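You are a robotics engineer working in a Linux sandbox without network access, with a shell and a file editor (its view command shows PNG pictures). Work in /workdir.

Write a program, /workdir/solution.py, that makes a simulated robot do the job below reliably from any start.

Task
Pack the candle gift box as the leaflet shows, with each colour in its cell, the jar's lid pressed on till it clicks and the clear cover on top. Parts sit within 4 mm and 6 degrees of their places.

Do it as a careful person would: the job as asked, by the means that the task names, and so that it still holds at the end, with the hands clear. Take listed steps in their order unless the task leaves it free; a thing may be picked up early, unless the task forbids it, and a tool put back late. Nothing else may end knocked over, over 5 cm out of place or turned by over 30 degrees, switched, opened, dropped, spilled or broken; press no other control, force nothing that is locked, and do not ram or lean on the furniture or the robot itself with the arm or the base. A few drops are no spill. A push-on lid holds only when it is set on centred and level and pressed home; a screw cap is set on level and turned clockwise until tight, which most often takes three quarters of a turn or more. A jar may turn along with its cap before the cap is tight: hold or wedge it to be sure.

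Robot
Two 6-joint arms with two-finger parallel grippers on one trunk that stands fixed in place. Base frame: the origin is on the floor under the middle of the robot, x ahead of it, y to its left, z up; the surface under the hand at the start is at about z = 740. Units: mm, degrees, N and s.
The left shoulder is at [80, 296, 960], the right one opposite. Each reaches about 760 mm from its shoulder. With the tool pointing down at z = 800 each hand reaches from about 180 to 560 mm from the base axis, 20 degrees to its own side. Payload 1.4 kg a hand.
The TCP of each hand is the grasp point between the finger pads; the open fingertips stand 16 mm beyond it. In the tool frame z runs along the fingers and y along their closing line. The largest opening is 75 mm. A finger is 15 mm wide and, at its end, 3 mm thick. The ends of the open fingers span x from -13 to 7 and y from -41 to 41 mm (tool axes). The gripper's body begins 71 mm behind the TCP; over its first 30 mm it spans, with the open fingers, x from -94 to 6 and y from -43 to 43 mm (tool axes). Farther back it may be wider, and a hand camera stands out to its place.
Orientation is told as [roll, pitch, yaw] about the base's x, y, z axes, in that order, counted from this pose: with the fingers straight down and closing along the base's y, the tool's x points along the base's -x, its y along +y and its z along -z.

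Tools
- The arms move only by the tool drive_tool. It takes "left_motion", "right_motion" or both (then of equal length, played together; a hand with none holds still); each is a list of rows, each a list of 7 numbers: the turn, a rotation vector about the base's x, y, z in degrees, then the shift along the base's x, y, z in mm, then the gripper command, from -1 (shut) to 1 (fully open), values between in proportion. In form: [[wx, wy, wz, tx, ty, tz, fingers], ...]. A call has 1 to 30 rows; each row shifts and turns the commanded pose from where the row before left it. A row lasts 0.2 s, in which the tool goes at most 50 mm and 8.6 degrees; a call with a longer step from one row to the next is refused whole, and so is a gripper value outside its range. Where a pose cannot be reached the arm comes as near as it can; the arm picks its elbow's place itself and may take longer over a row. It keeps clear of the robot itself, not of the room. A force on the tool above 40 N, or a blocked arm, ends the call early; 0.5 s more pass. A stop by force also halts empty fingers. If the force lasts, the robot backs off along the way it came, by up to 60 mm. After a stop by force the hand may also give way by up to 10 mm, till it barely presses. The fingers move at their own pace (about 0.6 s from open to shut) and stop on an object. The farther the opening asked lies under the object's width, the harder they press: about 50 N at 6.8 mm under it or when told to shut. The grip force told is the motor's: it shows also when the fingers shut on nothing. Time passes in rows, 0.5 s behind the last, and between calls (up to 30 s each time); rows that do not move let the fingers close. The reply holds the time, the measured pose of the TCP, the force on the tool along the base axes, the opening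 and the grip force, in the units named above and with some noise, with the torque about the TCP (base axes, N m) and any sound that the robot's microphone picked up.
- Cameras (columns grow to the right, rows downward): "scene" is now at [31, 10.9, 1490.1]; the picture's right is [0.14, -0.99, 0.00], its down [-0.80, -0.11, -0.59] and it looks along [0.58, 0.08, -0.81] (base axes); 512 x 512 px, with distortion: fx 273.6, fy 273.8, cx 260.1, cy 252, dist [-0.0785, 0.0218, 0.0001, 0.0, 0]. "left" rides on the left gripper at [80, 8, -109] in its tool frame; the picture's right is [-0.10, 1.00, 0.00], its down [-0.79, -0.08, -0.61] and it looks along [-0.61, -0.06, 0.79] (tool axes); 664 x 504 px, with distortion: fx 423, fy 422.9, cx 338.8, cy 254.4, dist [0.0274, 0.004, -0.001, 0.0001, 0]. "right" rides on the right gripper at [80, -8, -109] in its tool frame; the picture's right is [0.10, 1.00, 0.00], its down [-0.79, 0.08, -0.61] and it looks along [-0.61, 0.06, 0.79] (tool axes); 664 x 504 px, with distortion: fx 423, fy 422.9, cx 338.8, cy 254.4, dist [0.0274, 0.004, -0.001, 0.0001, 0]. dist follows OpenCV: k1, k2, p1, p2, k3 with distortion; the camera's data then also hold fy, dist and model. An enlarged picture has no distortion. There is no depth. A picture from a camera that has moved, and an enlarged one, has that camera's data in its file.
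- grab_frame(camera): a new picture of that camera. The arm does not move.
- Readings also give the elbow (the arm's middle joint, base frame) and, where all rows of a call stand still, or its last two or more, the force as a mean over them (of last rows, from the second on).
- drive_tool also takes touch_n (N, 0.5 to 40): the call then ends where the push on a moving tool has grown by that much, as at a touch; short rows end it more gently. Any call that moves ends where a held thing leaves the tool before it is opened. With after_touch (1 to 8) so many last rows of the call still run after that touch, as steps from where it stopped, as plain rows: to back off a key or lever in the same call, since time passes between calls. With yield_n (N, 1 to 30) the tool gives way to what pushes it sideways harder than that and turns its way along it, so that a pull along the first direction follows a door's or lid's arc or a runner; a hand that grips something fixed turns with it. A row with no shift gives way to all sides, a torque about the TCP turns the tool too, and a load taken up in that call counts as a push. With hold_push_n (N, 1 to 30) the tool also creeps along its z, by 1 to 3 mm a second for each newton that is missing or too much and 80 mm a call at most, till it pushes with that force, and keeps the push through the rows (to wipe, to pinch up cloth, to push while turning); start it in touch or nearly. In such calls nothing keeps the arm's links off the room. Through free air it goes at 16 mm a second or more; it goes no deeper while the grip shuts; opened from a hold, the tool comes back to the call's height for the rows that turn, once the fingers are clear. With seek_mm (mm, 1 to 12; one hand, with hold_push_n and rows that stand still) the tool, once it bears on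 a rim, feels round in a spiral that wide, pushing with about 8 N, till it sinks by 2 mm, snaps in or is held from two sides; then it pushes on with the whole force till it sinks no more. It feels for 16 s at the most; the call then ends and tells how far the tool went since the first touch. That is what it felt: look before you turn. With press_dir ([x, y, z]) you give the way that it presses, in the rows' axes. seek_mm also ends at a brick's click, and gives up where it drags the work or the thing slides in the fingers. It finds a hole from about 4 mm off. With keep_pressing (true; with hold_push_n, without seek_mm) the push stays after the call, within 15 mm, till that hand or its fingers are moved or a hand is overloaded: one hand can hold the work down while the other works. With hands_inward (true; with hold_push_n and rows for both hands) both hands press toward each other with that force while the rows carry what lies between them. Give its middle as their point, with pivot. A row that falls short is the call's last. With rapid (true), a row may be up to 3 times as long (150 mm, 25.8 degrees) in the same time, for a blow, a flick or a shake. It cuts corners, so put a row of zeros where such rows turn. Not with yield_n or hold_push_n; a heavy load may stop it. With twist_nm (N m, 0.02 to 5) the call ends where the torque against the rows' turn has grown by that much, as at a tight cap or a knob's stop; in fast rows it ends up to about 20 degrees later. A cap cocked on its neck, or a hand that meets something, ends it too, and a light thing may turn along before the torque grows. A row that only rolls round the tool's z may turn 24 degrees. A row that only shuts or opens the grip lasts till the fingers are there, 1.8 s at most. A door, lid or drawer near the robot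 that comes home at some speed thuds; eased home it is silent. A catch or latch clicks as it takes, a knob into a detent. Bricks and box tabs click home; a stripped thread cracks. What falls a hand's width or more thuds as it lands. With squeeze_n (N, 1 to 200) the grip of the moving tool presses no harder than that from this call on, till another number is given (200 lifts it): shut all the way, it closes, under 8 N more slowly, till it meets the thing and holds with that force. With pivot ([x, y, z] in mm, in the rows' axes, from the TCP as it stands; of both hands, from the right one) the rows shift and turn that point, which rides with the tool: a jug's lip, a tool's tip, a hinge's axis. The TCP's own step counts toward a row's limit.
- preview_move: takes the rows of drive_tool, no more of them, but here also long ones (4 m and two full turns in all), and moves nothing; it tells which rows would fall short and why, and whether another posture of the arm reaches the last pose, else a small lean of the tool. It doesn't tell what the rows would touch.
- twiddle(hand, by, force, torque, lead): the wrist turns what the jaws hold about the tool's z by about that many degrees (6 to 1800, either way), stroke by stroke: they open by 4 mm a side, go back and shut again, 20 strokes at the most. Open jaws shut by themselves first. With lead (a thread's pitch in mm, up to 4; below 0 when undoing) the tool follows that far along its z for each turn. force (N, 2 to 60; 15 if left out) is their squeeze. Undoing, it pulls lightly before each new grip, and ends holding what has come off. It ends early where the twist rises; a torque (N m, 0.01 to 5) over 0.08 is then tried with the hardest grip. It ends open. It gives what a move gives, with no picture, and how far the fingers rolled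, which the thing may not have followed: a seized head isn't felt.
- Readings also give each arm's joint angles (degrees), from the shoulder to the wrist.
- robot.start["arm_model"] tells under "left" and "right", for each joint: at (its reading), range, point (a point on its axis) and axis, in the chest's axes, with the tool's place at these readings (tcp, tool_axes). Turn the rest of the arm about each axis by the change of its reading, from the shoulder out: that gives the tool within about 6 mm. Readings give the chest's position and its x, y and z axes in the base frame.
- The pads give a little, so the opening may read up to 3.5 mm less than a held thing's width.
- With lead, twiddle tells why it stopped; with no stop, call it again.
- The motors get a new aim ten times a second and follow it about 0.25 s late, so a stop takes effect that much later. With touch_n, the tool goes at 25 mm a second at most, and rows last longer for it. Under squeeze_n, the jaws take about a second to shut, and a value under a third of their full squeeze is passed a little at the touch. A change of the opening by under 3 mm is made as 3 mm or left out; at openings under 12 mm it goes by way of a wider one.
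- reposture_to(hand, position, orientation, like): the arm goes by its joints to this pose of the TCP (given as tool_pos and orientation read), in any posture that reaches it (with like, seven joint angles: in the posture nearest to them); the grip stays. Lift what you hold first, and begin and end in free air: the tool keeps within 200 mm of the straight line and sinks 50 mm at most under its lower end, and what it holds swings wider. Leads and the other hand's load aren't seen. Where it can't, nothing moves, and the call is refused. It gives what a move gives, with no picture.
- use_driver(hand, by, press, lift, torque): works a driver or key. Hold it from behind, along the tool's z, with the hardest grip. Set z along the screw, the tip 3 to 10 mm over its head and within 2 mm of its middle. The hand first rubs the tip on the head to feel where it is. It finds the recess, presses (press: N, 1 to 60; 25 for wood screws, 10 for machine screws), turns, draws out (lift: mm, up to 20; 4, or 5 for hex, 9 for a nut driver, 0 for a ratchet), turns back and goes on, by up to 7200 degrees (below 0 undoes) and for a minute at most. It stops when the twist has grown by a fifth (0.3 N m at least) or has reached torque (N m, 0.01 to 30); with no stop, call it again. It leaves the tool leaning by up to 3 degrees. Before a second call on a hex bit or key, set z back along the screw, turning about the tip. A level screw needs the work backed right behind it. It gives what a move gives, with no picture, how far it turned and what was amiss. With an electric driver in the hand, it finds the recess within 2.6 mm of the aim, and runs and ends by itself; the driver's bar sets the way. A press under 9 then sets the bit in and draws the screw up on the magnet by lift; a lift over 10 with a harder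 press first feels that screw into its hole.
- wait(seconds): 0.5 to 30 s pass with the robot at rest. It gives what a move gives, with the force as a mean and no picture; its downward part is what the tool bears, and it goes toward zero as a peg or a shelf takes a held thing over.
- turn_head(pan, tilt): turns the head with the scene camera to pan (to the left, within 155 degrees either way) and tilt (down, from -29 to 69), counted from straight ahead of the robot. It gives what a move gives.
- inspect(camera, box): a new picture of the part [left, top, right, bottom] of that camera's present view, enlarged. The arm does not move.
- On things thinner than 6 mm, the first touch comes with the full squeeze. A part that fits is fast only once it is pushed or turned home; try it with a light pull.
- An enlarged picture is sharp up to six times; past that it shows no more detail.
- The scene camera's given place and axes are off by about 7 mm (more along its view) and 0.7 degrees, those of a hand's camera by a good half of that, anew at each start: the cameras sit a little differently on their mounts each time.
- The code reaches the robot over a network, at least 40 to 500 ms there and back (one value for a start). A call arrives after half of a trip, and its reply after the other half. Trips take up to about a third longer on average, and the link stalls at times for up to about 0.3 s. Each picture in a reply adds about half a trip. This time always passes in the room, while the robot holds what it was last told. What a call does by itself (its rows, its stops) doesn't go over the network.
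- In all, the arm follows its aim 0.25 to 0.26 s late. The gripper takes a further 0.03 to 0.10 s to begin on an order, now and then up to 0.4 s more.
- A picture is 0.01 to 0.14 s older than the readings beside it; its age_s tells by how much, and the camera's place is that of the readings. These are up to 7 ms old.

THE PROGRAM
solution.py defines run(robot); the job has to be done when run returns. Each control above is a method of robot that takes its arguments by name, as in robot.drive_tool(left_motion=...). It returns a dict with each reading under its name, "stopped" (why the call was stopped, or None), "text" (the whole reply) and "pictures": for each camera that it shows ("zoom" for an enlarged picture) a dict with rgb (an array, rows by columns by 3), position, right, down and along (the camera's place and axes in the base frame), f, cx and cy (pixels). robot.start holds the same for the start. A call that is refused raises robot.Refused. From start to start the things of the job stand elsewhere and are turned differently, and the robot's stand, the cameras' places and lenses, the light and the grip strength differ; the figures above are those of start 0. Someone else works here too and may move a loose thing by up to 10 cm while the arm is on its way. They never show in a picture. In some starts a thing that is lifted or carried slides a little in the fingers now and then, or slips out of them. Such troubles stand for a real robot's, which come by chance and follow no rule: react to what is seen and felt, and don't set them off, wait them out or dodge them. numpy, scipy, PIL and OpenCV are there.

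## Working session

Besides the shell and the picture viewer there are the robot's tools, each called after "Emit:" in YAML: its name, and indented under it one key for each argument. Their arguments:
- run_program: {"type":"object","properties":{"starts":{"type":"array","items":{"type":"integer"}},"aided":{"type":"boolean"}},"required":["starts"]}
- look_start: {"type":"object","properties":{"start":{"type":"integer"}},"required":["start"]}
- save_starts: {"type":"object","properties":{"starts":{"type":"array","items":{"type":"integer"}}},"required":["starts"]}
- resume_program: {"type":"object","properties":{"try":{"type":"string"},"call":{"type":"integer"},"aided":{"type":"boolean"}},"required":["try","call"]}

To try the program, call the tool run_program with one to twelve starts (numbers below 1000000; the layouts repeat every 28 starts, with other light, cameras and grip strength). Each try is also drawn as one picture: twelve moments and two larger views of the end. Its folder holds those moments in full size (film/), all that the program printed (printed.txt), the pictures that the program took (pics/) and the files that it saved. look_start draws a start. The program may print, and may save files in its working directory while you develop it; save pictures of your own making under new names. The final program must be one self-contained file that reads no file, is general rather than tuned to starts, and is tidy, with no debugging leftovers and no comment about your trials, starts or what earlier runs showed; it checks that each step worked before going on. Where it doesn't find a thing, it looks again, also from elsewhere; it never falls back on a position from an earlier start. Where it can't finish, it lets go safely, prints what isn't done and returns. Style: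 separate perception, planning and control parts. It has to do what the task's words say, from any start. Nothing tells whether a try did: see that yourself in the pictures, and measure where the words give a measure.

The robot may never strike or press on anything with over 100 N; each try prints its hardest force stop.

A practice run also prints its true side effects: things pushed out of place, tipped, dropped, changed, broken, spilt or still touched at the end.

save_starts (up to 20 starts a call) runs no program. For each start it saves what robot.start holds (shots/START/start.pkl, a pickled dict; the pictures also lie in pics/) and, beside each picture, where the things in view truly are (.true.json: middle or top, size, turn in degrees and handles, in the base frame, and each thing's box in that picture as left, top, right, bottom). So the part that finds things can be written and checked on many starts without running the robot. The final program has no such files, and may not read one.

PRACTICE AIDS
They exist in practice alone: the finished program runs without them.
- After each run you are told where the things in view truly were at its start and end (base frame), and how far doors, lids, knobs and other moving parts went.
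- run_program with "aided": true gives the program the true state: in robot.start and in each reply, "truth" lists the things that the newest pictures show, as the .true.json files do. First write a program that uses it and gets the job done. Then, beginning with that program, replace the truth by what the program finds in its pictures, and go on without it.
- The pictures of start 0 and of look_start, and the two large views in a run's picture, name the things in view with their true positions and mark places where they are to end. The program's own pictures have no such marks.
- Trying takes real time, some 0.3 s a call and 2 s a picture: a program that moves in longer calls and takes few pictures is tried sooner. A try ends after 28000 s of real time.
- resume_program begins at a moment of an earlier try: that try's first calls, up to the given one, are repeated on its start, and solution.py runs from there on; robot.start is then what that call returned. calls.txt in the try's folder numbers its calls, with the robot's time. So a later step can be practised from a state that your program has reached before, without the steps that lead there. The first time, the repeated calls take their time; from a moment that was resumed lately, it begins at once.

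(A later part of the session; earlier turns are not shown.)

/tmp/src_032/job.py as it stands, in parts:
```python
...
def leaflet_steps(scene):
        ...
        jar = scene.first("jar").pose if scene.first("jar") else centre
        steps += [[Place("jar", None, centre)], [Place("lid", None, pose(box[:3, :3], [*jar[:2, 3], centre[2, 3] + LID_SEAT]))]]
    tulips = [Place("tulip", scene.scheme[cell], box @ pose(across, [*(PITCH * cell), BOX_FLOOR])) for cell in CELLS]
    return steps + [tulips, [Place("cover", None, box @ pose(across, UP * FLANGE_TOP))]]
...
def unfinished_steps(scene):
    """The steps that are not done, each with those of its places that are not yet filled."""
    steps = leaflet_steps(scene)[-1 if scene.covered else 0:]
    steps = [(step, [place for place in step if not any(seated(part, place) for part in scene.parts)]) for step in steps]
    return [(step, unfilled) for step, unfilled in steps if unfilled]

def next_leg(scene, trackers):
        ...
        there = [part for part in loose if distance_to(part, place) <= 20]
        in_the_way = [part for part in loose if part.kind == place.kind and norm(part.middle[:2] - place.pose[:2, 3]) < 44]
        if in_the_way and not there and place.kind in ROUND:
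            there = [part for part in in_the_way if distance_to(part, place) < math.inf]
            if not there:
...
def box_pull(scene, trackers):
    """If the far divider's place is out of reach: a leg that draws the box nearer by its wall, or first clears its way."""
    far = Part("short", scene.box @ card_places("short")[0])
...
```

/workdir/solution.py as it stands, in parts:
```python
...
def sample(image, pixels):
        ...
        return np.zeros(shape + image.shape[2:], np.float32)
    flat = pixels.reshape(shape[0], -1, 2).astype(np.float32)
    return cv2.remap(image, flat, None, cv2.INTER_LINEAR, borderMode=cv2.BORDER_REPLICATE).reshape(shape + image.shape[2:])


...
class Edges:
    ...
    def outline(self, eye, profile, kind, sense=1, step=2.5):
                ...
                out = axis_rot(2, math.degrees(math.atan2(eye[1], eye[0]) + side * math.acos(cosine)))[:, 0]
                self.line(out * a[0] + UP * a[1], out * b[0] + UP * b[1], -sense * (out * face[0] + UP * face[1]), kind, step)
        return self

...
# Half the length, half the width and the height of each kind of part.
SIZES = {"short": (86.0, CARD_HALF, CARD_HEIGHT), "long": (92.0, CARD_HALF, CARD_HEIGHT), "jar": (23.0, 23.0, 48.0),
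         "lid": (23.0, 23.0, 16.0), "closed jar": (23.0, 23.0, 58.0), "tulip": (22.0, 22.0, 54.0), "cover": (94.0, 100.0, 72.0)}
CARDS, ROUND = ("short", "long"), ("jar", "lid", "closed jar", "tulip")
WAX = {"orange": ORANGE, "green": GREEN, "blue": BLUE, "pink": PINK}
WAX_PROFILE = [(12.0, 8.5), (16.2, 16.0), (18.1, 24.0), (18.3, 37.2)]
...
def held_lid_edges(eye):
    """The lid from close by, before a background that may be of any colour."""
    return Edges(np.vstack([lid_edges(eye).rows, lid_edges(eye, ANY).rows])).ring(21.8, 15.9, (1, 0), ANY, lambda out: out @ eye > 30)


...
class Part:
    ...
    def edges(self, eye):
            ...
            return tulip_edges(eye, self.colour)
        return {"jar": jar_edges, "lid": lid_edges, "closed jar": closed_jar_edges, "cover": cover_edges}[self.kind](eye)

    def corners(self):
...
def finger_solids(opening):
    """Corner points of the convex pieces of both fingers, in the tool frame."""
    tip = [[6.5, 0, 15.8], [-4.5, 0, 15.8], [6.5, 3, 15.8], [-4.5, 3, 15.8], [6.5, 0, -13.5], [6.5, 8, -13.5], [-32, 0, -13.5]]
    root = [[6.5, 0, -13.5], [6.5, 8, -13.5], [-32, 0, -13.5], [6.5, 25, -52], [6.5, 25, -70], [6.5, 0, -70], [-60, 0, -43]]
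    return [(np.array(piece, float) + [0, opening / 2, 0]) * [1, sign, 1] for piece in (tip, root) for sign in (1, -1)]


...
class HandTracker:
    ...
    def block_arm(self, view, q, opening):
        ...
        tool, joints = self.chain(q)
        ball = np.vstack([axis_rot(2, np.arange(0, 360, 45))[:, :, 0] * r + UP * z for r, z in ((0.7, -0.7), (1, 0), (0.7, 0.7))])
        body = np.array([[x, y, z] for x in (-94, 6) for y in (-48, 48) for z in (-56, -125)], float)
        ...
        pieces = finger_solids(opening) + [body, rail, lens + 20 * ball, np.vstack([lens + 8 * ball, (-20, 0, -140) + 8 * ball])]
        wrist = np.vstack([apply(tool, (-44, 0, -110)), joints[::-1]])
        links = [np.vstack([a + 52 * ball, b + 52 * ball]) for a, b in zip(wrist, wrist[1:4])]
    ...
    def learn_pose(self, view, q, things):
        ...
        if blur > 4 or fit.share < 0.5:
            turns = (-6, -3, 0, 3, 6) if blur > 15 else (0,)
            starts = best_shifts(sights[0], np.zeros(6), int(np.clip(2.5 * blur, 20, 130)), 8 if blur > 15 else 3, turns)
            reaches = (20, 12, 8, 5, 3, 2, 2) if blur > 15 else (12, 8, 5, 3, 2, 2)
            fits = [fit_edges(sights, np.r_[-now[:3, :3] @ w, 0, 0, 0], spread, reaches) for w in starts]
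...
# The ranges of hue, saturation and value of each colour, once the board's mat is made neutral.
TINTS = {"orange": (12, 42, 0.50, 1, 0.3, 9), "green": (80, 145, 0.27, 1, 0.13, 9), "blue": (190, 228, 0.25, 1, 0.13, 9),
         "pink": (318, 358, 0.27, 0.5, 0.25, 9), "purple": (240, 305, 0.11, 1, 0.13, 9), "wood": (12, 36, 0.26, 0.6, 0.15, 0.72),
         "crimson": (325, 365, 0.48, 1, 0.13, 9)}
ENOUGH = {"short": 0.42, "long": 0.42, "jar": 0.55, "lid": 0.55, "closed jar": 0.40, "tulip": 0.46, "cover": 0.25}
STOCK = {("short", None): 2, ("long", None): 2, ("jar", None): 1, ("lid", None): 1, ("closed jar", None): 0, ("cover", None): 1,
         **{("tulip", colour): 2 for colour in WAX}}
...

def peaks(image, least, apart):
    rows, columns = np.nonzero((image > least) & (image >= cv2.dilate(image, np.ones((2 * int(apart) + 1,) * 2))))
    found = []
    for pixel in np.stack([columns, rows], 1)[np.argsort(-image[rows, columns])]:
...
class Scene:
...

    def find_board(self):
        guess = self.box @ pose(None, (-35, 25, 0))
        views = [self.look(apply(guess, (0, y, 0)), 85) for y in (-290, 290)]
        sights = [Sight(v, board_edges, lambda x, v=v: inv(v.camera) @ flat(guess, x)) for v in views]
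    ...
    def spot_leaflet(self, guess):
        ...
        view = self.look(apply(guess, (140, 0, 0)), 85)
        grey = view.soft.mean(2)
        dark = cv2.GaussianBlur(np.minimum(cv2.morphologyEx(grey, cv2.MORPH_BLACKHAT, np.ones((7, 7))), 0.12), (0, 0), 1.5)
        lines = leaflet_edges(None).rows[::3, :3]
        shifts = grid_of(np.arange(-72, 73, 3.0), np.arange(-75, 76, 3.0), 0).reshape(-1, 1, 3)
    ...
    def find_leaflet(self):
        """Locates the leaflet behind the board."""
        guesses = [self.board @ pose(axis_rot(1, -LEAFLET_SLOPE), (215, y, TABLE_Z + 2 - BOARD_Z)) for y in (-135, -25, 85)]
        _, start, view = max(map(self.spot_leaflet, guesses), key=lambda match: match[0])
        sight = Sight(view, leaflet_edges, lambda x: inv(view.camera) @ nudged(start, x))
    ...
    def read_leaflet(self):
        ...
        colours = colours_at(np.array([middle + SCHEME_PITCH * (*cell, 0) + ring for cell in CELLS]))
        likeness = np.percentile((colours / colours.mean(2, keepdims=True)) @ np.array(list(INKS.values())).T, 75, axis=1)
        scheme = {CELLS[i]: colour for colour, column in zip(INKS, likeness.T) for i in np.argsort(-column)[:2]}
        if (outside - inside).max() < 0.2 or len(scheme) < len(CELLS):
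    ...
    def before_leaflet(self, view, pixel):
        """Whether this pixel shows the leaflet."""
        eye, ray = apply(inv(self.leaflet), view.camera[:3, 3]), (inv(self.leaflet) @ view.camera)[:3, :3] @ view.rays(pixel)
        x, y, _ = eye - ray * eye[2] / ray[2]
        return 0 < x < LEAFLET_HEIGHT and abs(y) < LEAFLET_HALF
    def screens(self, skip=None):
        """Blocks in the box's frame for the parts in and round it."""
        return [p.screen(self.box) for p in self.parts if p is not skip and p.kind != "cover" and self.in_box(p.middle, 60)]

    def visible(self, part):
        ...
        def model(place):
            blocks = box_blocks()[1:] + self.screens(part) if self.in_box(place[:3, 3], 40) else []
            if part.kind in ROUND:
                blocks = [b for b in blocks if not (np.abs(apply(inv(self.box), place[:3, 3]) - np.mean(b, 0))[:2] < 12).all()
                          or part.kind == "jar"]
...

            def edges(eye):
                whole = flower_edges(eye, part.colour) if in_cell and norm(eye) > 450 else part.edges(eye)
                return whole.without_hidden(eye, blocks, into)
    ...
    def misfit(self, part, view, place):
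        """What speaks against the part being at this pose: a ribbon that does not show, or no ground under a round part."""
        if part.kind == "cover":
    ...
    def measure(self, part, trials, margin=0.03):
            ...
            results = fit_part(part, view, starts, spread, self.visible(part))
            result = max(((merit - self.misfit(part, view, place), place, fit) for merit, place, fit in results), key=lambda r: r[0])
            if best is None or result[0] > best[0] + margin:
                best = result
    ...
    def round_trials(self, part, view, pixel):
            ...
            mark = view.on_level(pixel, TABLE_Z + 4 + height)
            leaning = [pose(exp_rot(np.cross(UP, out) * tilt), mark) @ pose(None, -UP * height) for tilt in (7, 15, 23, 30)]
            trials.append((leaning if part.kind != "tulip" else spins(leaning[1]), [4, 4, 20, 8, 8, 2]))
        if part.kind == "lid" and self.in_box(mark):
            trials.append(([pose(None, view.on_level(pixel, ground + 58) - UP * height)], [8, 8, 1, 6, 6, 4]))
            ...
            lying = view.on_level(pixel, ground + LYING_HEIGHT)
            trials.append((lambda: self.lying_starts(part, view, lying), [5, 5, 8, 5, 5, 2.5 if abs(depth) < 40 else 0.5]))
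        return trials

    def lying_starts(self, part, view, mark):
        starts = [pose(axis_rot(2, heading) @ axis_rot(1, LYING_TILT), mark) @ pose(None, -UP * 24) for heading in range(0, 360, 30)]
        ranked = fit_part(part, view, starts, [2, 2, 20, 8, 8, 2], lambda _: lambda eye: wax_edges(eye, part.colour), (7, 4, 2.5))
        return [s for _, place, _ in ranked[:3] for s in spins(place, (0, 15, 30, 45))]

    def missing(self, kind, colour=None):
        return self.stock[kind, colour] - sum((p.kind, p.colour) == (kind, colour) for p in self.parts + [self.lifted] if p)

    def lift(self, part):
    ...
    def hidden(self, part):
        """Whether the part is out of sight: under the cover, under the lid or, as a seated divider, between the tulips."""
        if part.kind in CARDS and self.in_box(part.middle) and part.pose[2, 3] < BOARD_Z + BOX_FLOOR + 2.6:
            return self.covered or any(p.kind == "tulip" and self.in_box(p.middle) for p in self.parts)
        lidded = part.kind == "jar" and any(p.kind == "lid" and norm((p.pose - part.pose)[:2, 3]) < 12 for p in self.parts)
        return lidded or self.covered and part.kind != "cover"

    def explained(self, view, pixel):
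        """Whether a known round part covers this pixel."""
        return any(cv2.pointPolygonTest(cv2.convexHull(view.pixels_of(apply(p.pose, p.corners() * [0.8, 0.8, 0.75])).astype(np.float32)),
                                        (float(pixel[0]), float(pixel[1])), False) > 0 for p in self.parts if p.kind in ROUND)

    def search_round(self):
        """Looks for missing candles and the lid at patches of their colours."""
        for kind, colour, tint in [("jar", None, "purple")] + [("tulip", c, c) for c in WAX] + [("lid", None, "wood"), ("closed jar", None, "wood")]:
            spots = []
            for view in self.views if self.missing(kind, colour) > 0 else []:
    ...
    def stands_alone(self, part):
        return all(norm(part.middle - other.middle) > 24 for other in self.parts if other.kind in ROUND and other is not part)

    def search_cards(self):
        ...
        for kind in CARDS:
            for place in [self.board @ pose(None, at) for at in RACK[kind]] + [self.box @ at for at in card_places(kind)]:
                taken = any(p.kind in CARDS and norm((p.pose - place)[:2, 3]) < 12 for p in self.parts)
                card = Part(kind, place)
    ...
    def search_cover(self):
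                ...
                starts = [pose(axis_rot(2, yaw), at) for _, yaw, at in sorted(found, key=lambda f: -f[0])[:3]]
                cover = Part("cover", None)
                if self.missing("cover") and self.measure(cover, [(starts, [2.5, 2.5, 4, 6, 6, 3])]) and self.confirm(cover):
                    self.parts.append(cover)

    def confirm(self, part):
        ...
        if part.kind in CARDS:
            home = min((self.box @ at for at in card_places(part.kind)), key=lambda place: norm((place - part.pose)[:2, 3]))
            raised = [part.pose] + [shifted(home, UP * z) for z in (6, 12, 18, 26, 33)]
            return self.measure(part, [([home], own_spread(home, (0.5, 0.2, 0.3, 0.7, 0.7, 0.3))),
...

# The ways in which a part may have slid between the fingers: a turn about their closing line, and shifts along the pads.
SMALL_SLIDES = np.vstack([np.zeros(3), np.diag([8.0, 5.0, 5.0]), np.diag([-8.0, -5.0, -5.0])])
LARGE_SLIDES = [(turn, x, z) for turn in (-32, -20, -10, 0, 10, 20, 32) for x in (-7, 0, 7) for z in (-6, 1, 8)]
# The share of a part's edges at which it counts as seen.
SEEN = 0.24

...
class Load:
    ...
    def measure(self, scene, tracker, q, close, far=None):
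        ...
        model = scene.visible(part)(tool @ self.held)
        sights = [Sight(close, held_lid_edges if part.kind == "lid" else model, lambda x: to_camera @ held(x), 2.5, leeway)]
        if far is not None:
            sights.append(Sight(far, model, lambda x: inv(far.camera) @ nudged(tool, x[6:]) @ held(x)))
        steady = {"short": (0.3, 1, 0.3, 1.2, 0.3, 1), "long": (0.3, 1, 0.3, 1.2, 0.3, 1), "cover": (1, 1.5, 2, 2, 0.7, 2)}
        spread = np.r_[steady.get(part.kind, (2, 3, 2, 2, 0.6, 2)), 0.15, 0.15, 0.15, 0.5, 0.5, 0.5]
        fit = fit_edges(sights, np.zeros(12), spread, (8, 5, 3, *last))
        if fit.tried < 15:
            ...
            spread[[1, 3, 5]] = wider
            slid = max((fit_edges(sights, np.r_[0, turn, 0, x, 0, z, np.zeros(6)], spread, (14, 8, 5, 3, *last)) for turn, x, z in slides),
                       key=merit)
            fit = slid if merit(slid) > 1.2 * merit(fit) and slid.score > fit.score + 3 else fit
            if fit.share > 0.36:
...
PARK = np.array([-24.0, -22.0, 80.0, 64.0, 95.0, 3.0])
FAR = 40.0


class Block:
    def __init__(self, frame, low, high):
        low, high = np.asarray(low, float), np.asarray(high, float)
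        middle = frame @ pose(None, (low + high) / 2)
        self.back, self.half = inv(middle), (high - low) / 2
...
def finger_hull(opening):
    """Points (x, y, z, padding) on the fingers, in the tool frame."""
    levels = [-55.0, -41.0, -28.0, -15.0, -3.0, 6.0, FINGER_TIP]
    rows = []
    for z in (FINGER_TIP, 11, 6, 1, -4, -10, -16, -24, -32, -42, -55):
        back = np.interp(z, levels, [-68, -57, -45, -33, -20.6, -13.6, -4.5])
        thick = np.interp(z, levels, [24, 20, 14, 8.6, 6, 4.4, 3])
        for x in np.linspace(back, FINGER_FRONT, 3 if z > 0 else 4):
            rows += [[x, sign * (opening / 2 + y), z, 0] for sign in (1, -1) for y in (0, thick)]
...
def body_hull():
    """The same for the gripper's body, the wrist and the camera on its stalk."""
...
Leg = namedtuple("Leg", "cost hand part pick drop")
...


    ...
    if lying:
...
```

```bash
cd /workdir; cat > /tmp/e3.py <<'E'
import sys; sys.path.insert(0,'/tmp')
from sub import *
# vis
sub('vis','''    flat = pixels.reshape(shape[0], -1, 2).astype(np.float32)
    return cv2.remap(image, flat, None, cv2.INTER_LINEAR, borderMode=cv2.BORDER_REPLICATE).reshape(shape + image.shape[2:])
''','''    table = pixels.reshape(shape[0], -1, 2).astype(np.float32)
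    values = cv2.remap(image, table, None, cv2.INTER_LINEAR, borderMode=cv2.BORDER_REPLICATE)
    return values.reshape(shape + image.shape[2:])
''')
sub('vis','''                self.line(out * a[0] + UP * a[1], out * b[0] + UP * b[1], -sense * (out * face[0] + UP * face[1]), kind, step)
''','''                high = -sense * (out * face[0] + UP * face[1])
                self.line(out * a[0] + UP * a[1], out * b[0] + UP * b[1], high, kind, step)
''')
# models
between('models','SIZES = {','CARDS, ROUND','''SIZES = {"short": (86.0, CARD_HALF, CARD_HEIGHT), "long": (92.0, CARD_HALF, CARD_HEIGHT),
         "jar": (23.0, 23.0, 48.0), "lid": (23.0, 23.0, 16.0), "closed jar": (23.0, 23.0, 58.0),
         "tulip": (22.0, 22.0, 54.0), "cover": (94.0, 100.0, 72.0)}
''')
sub('models','''    return Edges(np.vstack([lid_edges(eye).rows, lid_edges(eye, ANY).rows])).ring(21.8, 15.9, (1, 0), ANY, lambda out: out @ eye > 30)
''','''    edges = Edges(np.vstack([lid_edges(eye).rows, lid_edges(eye, ANY).rows]))
    return edges.ring(21.8, 15.9, (1, 0), ANY, lambda out: out @ eye > 30)
''')
sub('models','''        return {"jar": jar_edges, "lid": lid_edges, "closed jar": closed_jar_edges, "cover": cover_edges}[self.kind](eye)
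''','''        models = {"jar": jar_edges, "lid": lid_edges, "closed jar": closed_jar_edges, "cover": cover_edges}
        return models[self.kind](eye)
''')
between('models','    tip = [[6.5, 0, 15.8]','    return [(np.array(piece','''    tip = [[6.5, 0, 15.8], [-4.5, 0, 15.8], [6.5, 3, 15.8], [-4.5, 3, 15.8]]
    waist = [[6.5, 0, -13.5], [6.5, 8, -13.5], [-32, 0, -13.5]]
    root = [[6.5, 25, -52], [6.5, 25, -70], [6.5, 0, -70], [-60, 0, -43]]
''')
sub('models','''    return [(np.array(piece, float) + [0, opening / 2, 0]) * [1, sign, 1] for piece in (tip, root) for sign in (1, -1)]
''','''    pieces = [np.array(points, float) + [0, opening / 2, 0] for points in (tip + waist, waist + root)]
    return [piece * [1, sign, 1] for piece in pieces for sign in (1, -1)]
''')
# track
between('track','        ball = np.vstack([axis_rot','        wrist = np.vstack','''        ring = axis_rot(2, np.arange(0, 360, 45))[:, :, 0]
        ball = np.vstack([ring * radius + UP * z for radius, z in ((0.7, -0.7), (1, 0), (0.7, 0.7))])
        body = np.array([[x, y, z] for x in (-94, 6) for y in (-48, 48) for z in (-56, -125)], float)
        wide = opening / 2 + 30
        rail = np.array([[x, y, z] for x in (-90, 6) for y in (-wide, wide) for z in (-56, -80)], float)
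        lens = apply(self.mount(), (0, 0, -10))
        stalk = np.vstack([lens + 8 * ball, (-20, 0, -140) + 8 * ball])
        pieces = finger_solids(opening) + [body, rail, lens + 20 * ball, stalk]
''')
sub('track','''            turns = (-6, -3, 0, 3, 6) if blur > 15 else (0,)
            starts = best_shifts(sights[0], np.zeros(6), int(np.clip(2.5 * blur, 20, 130)), 8 if blur > 15 else 3, turns)
''','''            count, turns = (8, (-6, -3, 0, 3, 6)) if blur > 15 else (3, (0,))
            starts = best_shifts(sights[0], np.zeros(6), int(np.clip(2.5 * blur, 20, 130)), count, turns)
''')
# scene
between('scene','TINTS = {','MAT_COLOUR','''TINTS = {"orange": (12, 42, 0.50, 1, 0.3, 9), "green": (80, 145, 0.27, 1, 0.13, 9),
         "blue": (190, 228, 0.25, 1, 0.13, 9), "pink": (318, 358, 0.27, 0.5, 0.25, 9),
         "purple": (240, 305, 0.11, 1, 0.13, 9), "wood": (12, 36, 0.26, 0.6, 0.15, 0.72),
         "crimson": (325, 365, 0.48, 1, 0.13, 9)}
''')
between('scene','STOCK = {','CELLS =','''# How many parts there are of each kind and colour, and the tint by which each round one is spotted.
STOCK = {("short", None): 2, ("long", None): 2, ("jar", None): 1, ("lid", None): 1, ("closed jar", None): 0,
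         ("cover", None): 1, **{("tulip", colour): 2 for colour in WAX}}
SPOTTED_BY = {("jar", None): "purple", **{("tulip", colour): colour for colour in WAX},
              ("lid", None): "wood", ("closed jar", None): "wood"}
''')
sub('scene','''        for kind, colour, tint in [("jar", None, "purple")] + [("tulip", c, c) for c in WAX] + [("lid", None, "wood"), ("closed jar", None, "wood")]:
''','''        for (kind, colour), tint in SPOTTED_BY.items():
''')
sub('scene','''        grey = view.soft.mean(2)
        dark = cv2.GaussianBlur(np.minimum(cv2.morphologyEx(grey, cv2.MORPH_BLACKHAT, np.ones((7, 7))), 0.12), (0, 0), 1.5)
''','''        dark = cv2.morphologyEx(view.soft.mean(2), cv2.MORPH_BLACKHAT, np.ones((7, 7)))
        dark = cv2.GaussianBlur(np.minimum(dark, 0.12), (0, 0), 1.5)
''')
sub('scene','''        guesses = [self.board @ pose(axis_rot(1, -LEAFLET_SLOPE), (215, y, TABLE_Z + 2 - BOARD_Z)) for y in (-135, -25, 85)]
''','''        slope = axis_rot(1, -LEAFLET_SLOPE)
        guesses = [self.board @ pose(slope, (215, y, TABLE_Z + 2 - BOARD_Z)) for y in (-135, -25, 85)]
''')
sub('scene','''        likeness = np.percentile((colours / colours.mean(2, keepdims=True)) @ np.array(list(INKS.values())).T, 75, axis=1)
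''','''        colours = colours / colours.mean(2, keepdims=True)
        likeness = np.percentile(colours @ np.array(list(INKS.values())).T, 75, axis=1)
''')
sub('scene','''        eye, ray = apply(inv(self.leaflet), view.camera[:3, 3]), (inv(self.leaflet) @ view.camera)[:3, :3] @ view.rays(pixel)
''','''        camera = inv(self.leaflet) @ view.camera
        eye, ray = camera[:3, 3], camera[:3, :3] @ view.rays(pixel)
''')
sub('scene','''        return [p.screen(self.box) for p in self.parts if p is not skip and p.kind != "cover" and self.in_box(p.middle, 60)]
''','''        return [part.screen(self.box) for part in self.parts
                if part is not skip and part.kind != "cover" and self.in_box(part.middle, 60)]
''')
between('scene','''            if part.kind in ROUND:
                blocks = [b for b''','''
            def edges(eye):''','''            into = inv(self.box) @ place
            if part.kind in ROUND and part.kind != "jar":
                blocks = [block for block in blocks if not (np.abs(into[:3, 3] - np.mean(block, 0))[:2] < 12).all()]
            in_cell = part.kind == "tulip" and self.in_box(place[:3, 3]) and tilt_of(place) < 45
''')
sub('scene','''"""What speaks against the part being at this pose: a ribbon that does not show, or no ground under a round part."""''',
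 '''"""What speaks against the part being at this pose: no ribbon in the picture, or no ground under it."""''')
sub('scene','''            result = max(((merit - self.misfit(part, view, place), place, fit) for merit, place, fit in results), key=lambda r: r[0])
''','''            results = [(merit - self.misfit(part, view, place), place) for merit, place, _ in results]
            result = max(results, key=lambda result: result[0])
''')
sub('scene','''            leaning = [pose(exp_rot(np.cross(UP, out) * tilt), mark) @ pose(None, -UP * height) for tilt in (7, 15, 23, 30)]
''','''            leaning = [pose(exp_rot(np.cross(UP, out) * tilt), mark) @ pose(None, -UP * height)
                       for tilt in (7, 15, 23, 30)]
''')
sub('scene','''            trials.append((lambda: self.lying_starts(part, view, lying), [5, 5, 8, 5, 5, 2.5 if abs(depth) < 40 else 0.5]))
''','''            spread = [5, 5, 8, 5, 5, 2.5 if abs(depth) < 40 else 0.5]
            trials.append((lambda: self.lying_starts(part, view, lying), spread))
''')
between('scene','        starts = [pose(axis_rot(2, heading) @ axis_rot(1, LYING_TILT)','        return [s for _, place','''        """The likeliest poses of a tulip that lies on its side, judged by the outline of its wax."""
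        def wax(eye):
            return wax_edges(eye, part.colour)

        starts = [pose(axis_rot(2, heading) @ axis_rot(1, LYING_TILT), mark) @ pose(None, -UP * 24)
                  for heading in range(0, 360, 30)]
        ranked = fit_part(part, view, starts, [2, 2, 20, 8, 8, 2], lambda _: wax, (7, 4, 2.5))
''')
sub('scene','''        return self.stock[kind, colour] - sum((p.kind, p.colour) == (kind, colour) for p in self.parts + [self.lifted] if p)
''','''        known = [(part.kind, part.colour) for part in self.parts + [self.lifted] if part]
        return self.stock[kind, colour] - known.count((kind, colour))
''')
sub('scene','''"""Whether the part is out of sight: under the cover, under the lid or, as a seated divider, between the tulips."""''',
 '''"""Whether the part is out of sight: under the cover or the lid or, as a seated divider, between tulips."""''')
sub('scene','''        lidded = part.kind == "jar" and any(p.kind == "lid" and norm((p.pose - part.pose)[:2, 3]) < 12 for p in self.parts)
        return lidded or self.covered and part.kind != "cover"
''','''        lidded = any(p.kind == "lid" and norm((p.pose - part.pose)[:2, 3]) < 12 for p in self.parts)
        return (lidded and part.kind == "jar") or (self.covered and part.kind != "cover")
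''')
between('scene','        return any(cv2.pointPolygonTest(','\n    def search_round','''        cores = [apply(part.pose, part.corners() * [0.8, 0.8, 0.75]) for part in self.parts if part.kind in ROUND]
        outlines = [cv2.convexHull(view.pixels_of(core).astype(np.float32)) for core in cores]
        return any(cv2.pointPolygonTest(outline, (float(pixel[0]), float(pixel[1])), False) > 0 for outline in outlines)
''')
sub('scene','''        return all(norm(part.middle - other.middle) > 24 for other in self.parts if other.kind in ROUND and other is not part)
''','''        others = [other for other in self.parts if other.kind in ROUND and other is not part]
        return all(norm(part.middle - other.middle) > 24 for other in others)
''')
sub('scene','''            for place in [self.board @ pose(None, at) for at in RACK[kind]] + [self.box @ at for at in card_places(kind)]:
''','''            racked = [self.board @ pose(None, at) for at in RACK[kind]]
            for place in racked + [self.box @ at for at in card_places(kind)]:
''')
sub('scene','''                cover = Part("cover", None)
                if self.missing("cover") and self.measure(cover, [(starts, [2.5, 2.5, 4, 6, 6, 3])]) and self.confirm(cover):
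''','''                cover, trials = Part("cover", None), [(starts, [2.5, 2.5, 4, 6, 6, 3])]
                if self.missing("cover") and self.measure(cover, trials) and self.confirm(cover):
''')
sub('scene','''            home = min((self.box @ at for at in card_places(part.kind)), key=lambda place: norm((place - part.pose)[:2, 3]))
''','''            homes = [self.box @ at for at in card_places(part.kind)]
            home = min(homes, key=lambda place: norm((place - part.pose)[:2, 3]))
''')
# close
sub('close','# The ways in which a part may have slid between the fingers: a turn about their closing line, and shifts along the pads.',
 '# How a part may have slid between the fingers: a turn about their closing line, and shifts along the pads.')
sub('close','''        sights = [Sight(close, held_lid_edges if part.kind == "lid" else model, lambda x: to_camera @ held(x), 2.5, leeway)]
''','''        near_model = held_lid_edges if part.kind == "lid" else model
        sights = [Sight(close, near_model, lambda x: to_camera @ held(x), 2.5, leeway)]
''')
sub('close','''        steady = {"short": (0.3, 1, 0.3, 1.2, 0.3, 1), "long": (0.3, 1, 0.3, 1.2, 0.3, 1), "cover": (1, 1.5, 2, 2, 0.7, 2)}
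        spread = np.r_[steady.get(part.kind, (2, 3, 2, 2, 0.6, 2)), 0.15, 0.15, 0.15, 0.5, 0.5, 0.5]
''','''        spread = np.r_[HELD_SPREAD[part.kind], 0.15, 0.15, 0.15, 0.5, 0.5, 0.5]
''')
sub('close','''# The share of a part's edges at which it counts as seen.
''','''# How far a part that has not slid may sit from where it was grasped (turns and shifts in the tool frame).
HELD_SPREAD = {**dict.fromkeys(CARDS, (0.3, 1, 0.3, 1.2, 0.3, 1)), **dict.fromkeys(ROUND, (2, 3, 2, 2, 0.6, 2)),
               "cover": (1, 1.5, 2, 2, 0.7, 2)}
# The share of a part's edges at which it counts as seen.
''')
between('close','            slid = max((fit_edges','            fit = slid if','''            starts = [np.r_[0, turn, 0, x, 0, z, np.zeros(6)] for turn, x, z in slides]
            slid = max((fit_edges(sights, start, spread, (14, 8, 5, 3, *last)) for start in starts), key=merit)
''')
# plan
sub('plan','''    rows = [[*point, 7] for point in shell_points((-92, -46, -100), (4, 46, -70), 24) if point[2] > -80 or point[0] % 96 == 4]
''','''    body = shell_points((-92, -46, -100), (4, 46, -70), 24)
    rows = [[x, y, z, 7] for x, y, z in body if z > -80 or x in (-92, 4)]
''')
between('plan','GRIPS = {','# One pick and place','''GRIPS = {"short": Grip(15, 2.2, 200, 14, 22, 48, 0.01),
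         "long": Grip(15, 2.2, 200, 14, 22, 48, 0.01),
         "jar": Grip(15, 45.6, 40, 55, 70, 46, 0.1),
         "lid": Grip(7.5, 45, 200, 55, 70, 32, 0.01),
         "closed jar": Grip(20, 45.6, 40, 55, 70, 46, 0.11),
         "tulip": Grip(17, 42, 35, 53, 68, 46, 0.08),
         "cover": Grip(13, 19.2, 200, 33, 74, 66, 0.06)}
# Where along its length a divider may be taken.
CARD_HOLDS = {"short": (-64, -48, -14, 0, 14, 48, 64), "long": range(-60, 61, 15)}
''')
sub('plan','''    offsets = (-64, -48, -14, 0, 14, 48, 64) if part.kind == "short" else range(-60, 61, 15) if part.kind == "long" else (0,)
    offsets, per_mm = ((-4, 0, 4), 1.0) if tilt_of(part.pose) > 45 else (offsets, 0.08)
    variants = [(top_grasp(lean, (offset, 0, top), depth), per_mm * abs(offset) + lean ** 2 / (100 if part.kind == "lid" else 250))
''','''    offsets, per_mm = ((-4, 0, 4), 1.0) if tilt_of(part.pose) > 45 else (CARD_HOLDS.get(part.kind, (0,)), 0.08)
    cheap_lean = 100 if part.kind == "lid" else 250
    variants = [(top_grasp(lean, (offset, 0, top), depth), per_mm * abs(offset) + lean ** 2 / cheap_lean)
''')
sub('plan','''        variants = [(pose(rot, UP * height - rot @ (0, 0, 9)), (38 - height) / 2) for rot in rots for height in (38, 28)]
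''','''        variants = [(pose(rot, UP * height - rot @ (0, 0, 9)), (38 - height) / 2)
                    for rot in rots for height in (38, 28)]
''')
between('plan','PAD = np.array','\n\ndef top_grasp','''PAD = np.array([[x, 0, z] for z in np.linspace(-20, FINGER_TIP, 37)
                for x in np.linspace(np.interp(z, FINGER_LEVELS, FINGER_BACK), FINGER_FRONT, 9)])
''')
sub('plan','''FAR = 40.0
''','''FAR = 40.0
# A finger's back edge and its thickness at some levels along the tool's z.
FINGER_LEVELS = [-55.0, -41.0, -28.0, -15.0, -3.0, 6.0, FINGER_TIP]
FINGER_BACK, FINGER_THICK = [-68, -57, -45, -33, -20.6, -13.6, -4.5], [24, 20, 14, 8.6, 6, 4.4, 3]
''')
sub('plan','''    levels = [-55.0, -41.0, -28.0, -15.0, -3.0, 6.0, FINGER_TIP]
''','')
sub('plan','''        back = np.interp(z, levels, [-68, -57, -45, -33, -20.6, -13.6, -4.5])
        thick = np.interp(z, levels, [24, 20, 14, 8.6, 6, 4.4, 3])
''','''        back, thick = np.interp(z, FINGER_LEVELS, FINGER_BACK), np.interp(z, FINGER_LEVELS, FINGER_THICK)
''')
between('plan','            cost = 30 * np.exp(-np.maximum(room','        else:\n            cost = self.costs','''            cost = 30 * np.exp(-np.maximum(room, 0) / 8) + 0.02 * np.abs(q[..., 5]) + 0.05 * np.abs(q[..., 4] - 90)
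            unfit = (room < self.least_room + 2) | (tools[..., 2, 2] > -0.45) | (sideways > 20)
            cost = cost + 0.5 * sideways + self.extra[:, None] + NEVER * unfit
''')
sub('plan','''            total = self.costs(hand, start @ spin, rough)[:, :, None] + self.costs(hand, end @ spin, rough)[:, None] + pairing
''','''            picks, drops = self.costs(hand, start @ spin, rough), self.costs(hand, end @ spin, rough)
            total = picks[:, :, None] + drops[:, None] + pairing
''')
sub('plan','''        options = [(cost, place @ turn) for place in places for cost, turn in zip(self.costs(hand, place)[0], turns_of(self.part))]
''','''        options = [(cost, place @ turn) for place in places
                   for cost, turn in zip(self.costs(hand, place)[0], turns_of(self.part))]
''')
sub('plan','''            places = [pose(axis_rot(2, yaw), (x, y, 0)) for x in (-30, 20) for y in (-300, -250, 325) for yaw in range(0, 180, 30)]
''','''            places = [pose(axis_rot(2, yaw), (x, y, 0))
                      for x in (-30, 20) for y in (-300, -250, 325) for yaw in range(0, 180, 30)]
''')
# steps
sub('steps','''        steps += [[Place("jar", None, centre)], [Place("lid", None, pose(box[:3, :3], [*jar[:2, 3], centre[2, 3] + LID_SEAT]))]]
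''','''        on_jar = pose(box[:3, :3], [*jar[:2, 3], centre[2, 3] + LID_SEAT])
        steps += [[Place("jar", None, centre)], [Place("lid", None, on_jar)]]
''')
sub('steps','''    steps = leaflet_steps(scene)[-1 if scene.covered else 0:]
    steps = [(step, [place for place in step if not any(seated(part, place) for part in scene.parts)]) for step in steps]
''','''    def unfilled_in(step):
        return [place for place in step if not any(seated(part, place) for part in scene.parts)]

    steps = [(step, unfilled_in(step)) for step in leaflet_steps(scene)[-1 if scene.covered else 0:]]
''')
sub('steps','''        in_the_way = [part for part in loose if part.kind == place.kind and norm(part.middle[:2] - place.pose[:2, 3]) < 44]
''','''        in_the_way = [part for part in loose
                      if part.kind == place.kind and norm(part.middle[:2] - place.pose[:2, 3]) < 44]
''')
sub('steps','''"""If the far divider's place is out of reach: a leg that draws the box nearer by its wall, or first clears its way."""''',
 '''"""If the far divider's place is out of reach: a leg that draws the box nearer, or first clears its way."""''')
# ctl
sub('ctl','''        return np.concatenate([weight[..., None], np.ones_like(weight)[..., None] * np.eye(6), band[..., None] * np.eye(6)], -1)
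''','''        bias = np.ones_like(weight)[..., None] * np.eye(6)
        return np.concatenate([weight[..., None], bias, band[..., None] * np.eye(6)], -1)
''')
between('ctl','            self.read(self.robot.reposture_to(','        except self.robot.Refused','''            self.read(self.robot.reposture_to(hand=self.hand, position=self.command[:3, 3].tolist(),
                                              orientation=angles.tolist(), like=np.insert(self.aim, 2, 0).tolist()))
''')
sub('ctl','''        except self.robot.Refused as refusal:
            log("REFUSED reposture", refusal)
''','''        except self.robot.Refused:
            log("REFUSED reposture")
''')
between('ctl','        length = np.r_[0, np.cumsum','        count = math.ceil(length','''        sizes = [np.linalg.norm(steps[:, 3:], axis=1), 4.5 * np.linalg.norm(steps[:, :3], axis=1),
                 3.5 * np.abs(np.diff(path, axis=0)).max(1)]
        length = np.r_[0, np.cumsum(np.max(sizes, 0))]
''')
# work
sub('work','''        path, lack = route(self.tracker, self.q, q, hand_hull(self.opening, skin), obstacles or obstacles_in(self.scene))
''','''        hull = hand_hull(self.opening, skin)
        path, lack = route(self.tracker, self.q, q, hull, obstacles or obstacles_in(self.scene))
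''')
between('work','''        self.grip(max(np.linspace(grip.approach''','        self.travel_to(shifted(leg.pick, UP * grip.hover))\n        before','''
        def room_at(opening):
            return min(clearance(leg.pick, finger_hull(opening), others)[0], (opening - grip.width) / 2)

        self.grip(max(np.linspace(grip.approach, grip.release, 5), key=room_at), 200)
''')
sub('work','''"""Takes the tool to the target, aiming up to `most` beyond it along `way` if it lags; tells how far it stays short."""''',
 '''"""Takes the tool to the target, aiming up to `most` beyond it if it lags; tells how far it stays short."""''')
sub('work','''        stage = Planner(self.scene, {self.hand: self.tracker}, self.load.part).put_down(self.hand, self.load.held, stages)
''','''        stage = self.planner(self.load.part).put_down(self.hand, self.load.held, stages)
''')
sub('work','Planner(self.scene, {self.hand: self.tracker}, self.load.part)','self.planner(self.load.part)',0)
sub('work','''    def travel(self, q, obstacles=None):''','''    def planner(self, part):
        return Planner(self.scene, {self.hand: self.tracker}, part)

    def travel(self, q, obstacles=None):''')
sub('job','Planner(self.scene, {leg.hand: arm.tracker}, part).towards(goal)','arm.planner(part).towards(goal)')
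sub('work','''        height, tolerance = (19, (1, 1, 0.5, 2, 0.7, 3)) if self.load.part.kind in CARDS else (9, (1.5, 1.5, 4, 3, 3, 3))
        self.go(self.tool_for(height), 8.0)
        if self.load.part.kind in CARDS:
            self.measure_load(True)
        self.line_up(height, tolerance)
        if self.load.part.kind in CARDS:
            return self.lower(-1) or self.height() < 8
''','''        if self.load.part.kind in CARDS:
            self.go(self.tool_for(19), 8.0)
            self.measure_load(True)
            self.line_up(19, (1, 1, 0.5, 2, 0.7, 3))
            return self.lower(-1) or self.height() < 8
        self.go(self.tool_for(9), 8.0)
        self.line_up(9, (1.5, 1.5, 4, 3, 3, 3))
''')
sub('work','''        tilt, dip = DIP[self.load.part.kind]
        end = max((1, -1), key=lambda end: min(self.tracker.solve(self.tool_for(z, stage(end, tilt, -3)))[1] for z in (dip, dip + 11)))
''','''        def joint_room_for(end):
            return min(self.tracker.solve(self.tool_for(z, stage(end, tilt, -3)))[1] for z in (dip, dip + 11))

        tilt, dip = DIP[self.load.part.kind]
        end = max((1, -1), key=joint_room_for)
''')
sub('work','''        hull, obstacles = hand_hull(self.opening, apply(self.load.held, skin_of(self.load.part))), obstacles_in(self.scene)
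''','''        hull = hand_hull(self.opening, apply(self.load.held, skin_of(self.load.part)))
        obstacles, heights = obstacles_in(self.scene), np.arange(180, 0, -3.0)
''')
sub('work','for height in np.arange(180, 0, -3.0)])','for height in heights])')
E
cp -r src /tmp/src_pre_e3; python3 /tmp/e3.py && python3 build.py final && python3 /tmp/lint.py; awk 'length>120 {print NR": "$0}' solution.py
python3 - <<'E'
import sys,importlib,numpy as np
def load(d):
    for m in 'kin vis models track scene close plan'.split(): sys.modules.pop(m,None)
    sys.path.insert(0,d); p=importlib.import_module('plan'); sys.path.pop(0); return p
a=load('/tmp/src_032'); A=dict(vars(a)); b=load('/workdir/src')
print(np.allclose(A['PAD'],b.PAD),np.allclose(A['body_hull'](),b.body_hull()),np.allclose(A['finger_hull'](30),b.finger_hull(30)),
 all(np.allclose(x,y) for x,y in zip(A['finger_solids'](30),b.finger_solids(30))),A['GRIPS']==b.GRIPS,A['SIZES']==b.SIZES,A['TINTS']==b.TINTS,A['STOCK']==b.STOCK,
 all(np.allclose(x,y) for k in b.SIZES for P in (np.eye(4),b.pose(b.axis_rot(1,84))) for ly in (0,1) for x,y in zip(A['grasps_of'](b.Part(k,P),ly),b.grasps_of(b.Part(k,P),ly))))
E
```

```text
unused local board_edges eye
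unused local leaflet_edges eye
unused def run
attrs never read set()
undefined set()
2592 lines; >120: 0 >130: 0 max 120
[]
True True True True True True True True True
```

```bash
cd /workdir; cat > /tmp/e4.py <<'E'
import sys; sys.path.insert(0,'/tmp')
from sub import *
sub('plan','class Block:\n','class Block:\n    """An obstacle between two corners in a frame."""\n\n')
sub('job','class Job:\n','class Job:\n    """Surveys the table, makes one move, and surveys it again, till every place is filled."""\n\n')
sub('job','    def carry(self, leg, goal):\n','    def carry(self, leg, goal):\n        """Carries out a leg; plans it anew if the part, seen from close by, lies otherwise than thought."""\n')
sub('job','    def work(self):\n','    def work(self):\n        """Packs the box, or raises the setback at which it gives up."""\n')
sub('job','def run(robot):\n','def run(robot):\n    """Does the job, leaves the hands clear and tells what, if anything, is not done."""\n')
sub('work','    def pick(self, part, grasp, goal):\n','    def pick(self, part, grasp, goal):\n        """Goes down round the part, looks again, grips and lifts it; checks that it is held."""\n')
sub('work','    def bring_over(self, offset=np.eye(4)):\n','    def bring_over(self, offset=np.eye(4)):\n        """Brings the load close over its place, and measures and lines it up there."""\n')
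sub('work','    def let_go(self, place):\n','    def let_go(self, place):\n        """Opens the fingers no wider than needed and lifts them clear of the part."""\n')
sub('scene','def peaks(image, least, apart):\n','def peaks(image, least, apart):\n    """The pixels of an image\'s local maxima, the highest first."""\n')
sub('scene','    def find_board(self):\n','    def find_board(self):\n        """Locates the board under the box, and takes the colour balance from its grey mat."""\n')
sub('steps','def seated(part, place):','def seated(part, place):')
E
python3 /tmp/e4.py; python3 build.py final && python3 /tmp/lint.py; cp solution.py /tmp/final_033.py; sed -n '/planning: the leaflet/,/control: the arm/p' solution.py | head -60; tail -22 solution.py
```

```text
unused local board_edges eye
unused local leaflet_edges eye
unused def run
attrs never read set()
undefined set()
2604 lines; >120: 0 >130: 0 max 120
[]
# ---------------------------------------------------------------- planning: the leaflet's steps

Place = namedtuple("Place", "kind colour pose")
BOX_PULL, HARD_REACH = 44.0, 70.0
# How near its place a part has to be measured; this eases each time that it is set in anew.
NEAR, NEAR_AT_LAST = 2.7, 3.3


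def leaflet_steps(scene):
    """The places of all parts, step by step; in each step the far ones come first."""
    box, across = scene.box, axis_rot(2, 90)
    centre = box @ pose(None, UP * BOX_FLOOR)
    steps = [[Place(kind, None, box @ at) for at in card_places(kind)] for kind in CARDS]
    if scene.stock["closed jar", None]:
        steps += [[Place("closed jar", None, centre)]]
    else:
        jar = scene.first("jar").pose if scene.first("jar") else centre
        on_jar = pose(box[:3, :3], [*jar[:2, 3], centre[2, 3] + LID_SEAT])
        steps += [[Place("jar", None, centre)], [Place("lid", None, on_jar)]]
    tulips = [Place("tulip", scene.scheme[cell], box @ pose(across, [*(PITCH * cell), BOX_FLOOR])) for cell in CELLS]
    return steps + [tulips, [Place("cover", None, box @ pose(across, UP * FLANGE_TOP))]]


def distance_to(part, place):
    """How far a part is from a place of its kind, along the table."""
    same = (part.kind, part.colour) == (place.kind, place.colour)
    return norm(part.middle[:2] - place.pose[:2, 3]) if same else math.inf


def seated(part, place):
    """Whether the part sits well in the place; a lid that has not clicked onto the jar never does."""
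    turned = 0 if part.kind in ROUND else abs(wrap(yaw_of(part.pose) - yaw_of(place.pose), 180))
    if part.kind == "cover":
        # The box's walls centre the cover unless it has caught on them, a wall's height up.
        return distance_to(part, place) < 12 and turned < 5 and part.height_over(place.pose, part.pose) < 16
    if distance_to(part, place) > np.interp(part.times_boxed, (1, 3), (NEAR, NEAR_AT_LAST)) or part.kind == "lid":
        return False
    return abs(part.pose[2, 3] - place.pose[2, 3]) < 2.6 and tilt_of(part.pose) < 4 and turned < 3


def unfinished_steps(scene):
    """The steps that are not done, each with those of its places that are not yet filled."""
    def unfilled_in(step):
        return [place for place in step if not any(seated(part, place) for part in scene.parts)]

    steps = [(step, unfilled_in(step)) for step in leaflet_steps(scene)[-1 if scene.covered else 0:]]
    return [(step, unfilled) for step, unfilled in steps if unfilled]


def next_leg(scene, trackers):
    """The best leg towards an open place, with that place; parts that sit badly in their places come first."""
    step, unfilled = unfinished_steps(scene)[0]
    loose = [part for part in scene.parts if not any(seated(part, place) for place in step)]
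    for place in sorted(unfilled, key=lambda place: all(distance_to(part, place) > 20 for part in loose)):
        there = [part for part in loose if distance_to(part, place) <= 20]
        in_the_way = [part for part in loose
                      if part.kind == place.kind and norm(part.middle[:2] - place.pose[:2, 3]) < 44]
        if in_the_way and not there and place.kind in ROUND:
            there = [part for part in in_the_way if distance_to(part, place) < math.inf]
            if not there:
        """Sets down whatever is still held and takes both hands away."""
        for arm in self.arms.values():
            self.attempt(arm.back_off)
            if arm.load:
                self.attempt(self.put_down, arm, False)
            if arm.load:
                self.attempt(arm.give_up_load)
            self.attempt(arm.park)


def run(robot):
    """Does the job, leaves the hands clear and tells what, if anything, is not done."""
    job = Job(robot)
    setback = job.attempt(job.work)
    job.clear_hands()
    if setback is None:
        print("The gift box is packed.")
    elif job.scene.scheme is None:
        print("Nothing is packed: %s." % setback)
    else:
        print("Stopped: %s." % setback)
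        print("Not in place:", ", ".join(Part(kind, at, colour).name for kind, colour, at in job.places_left()))
```

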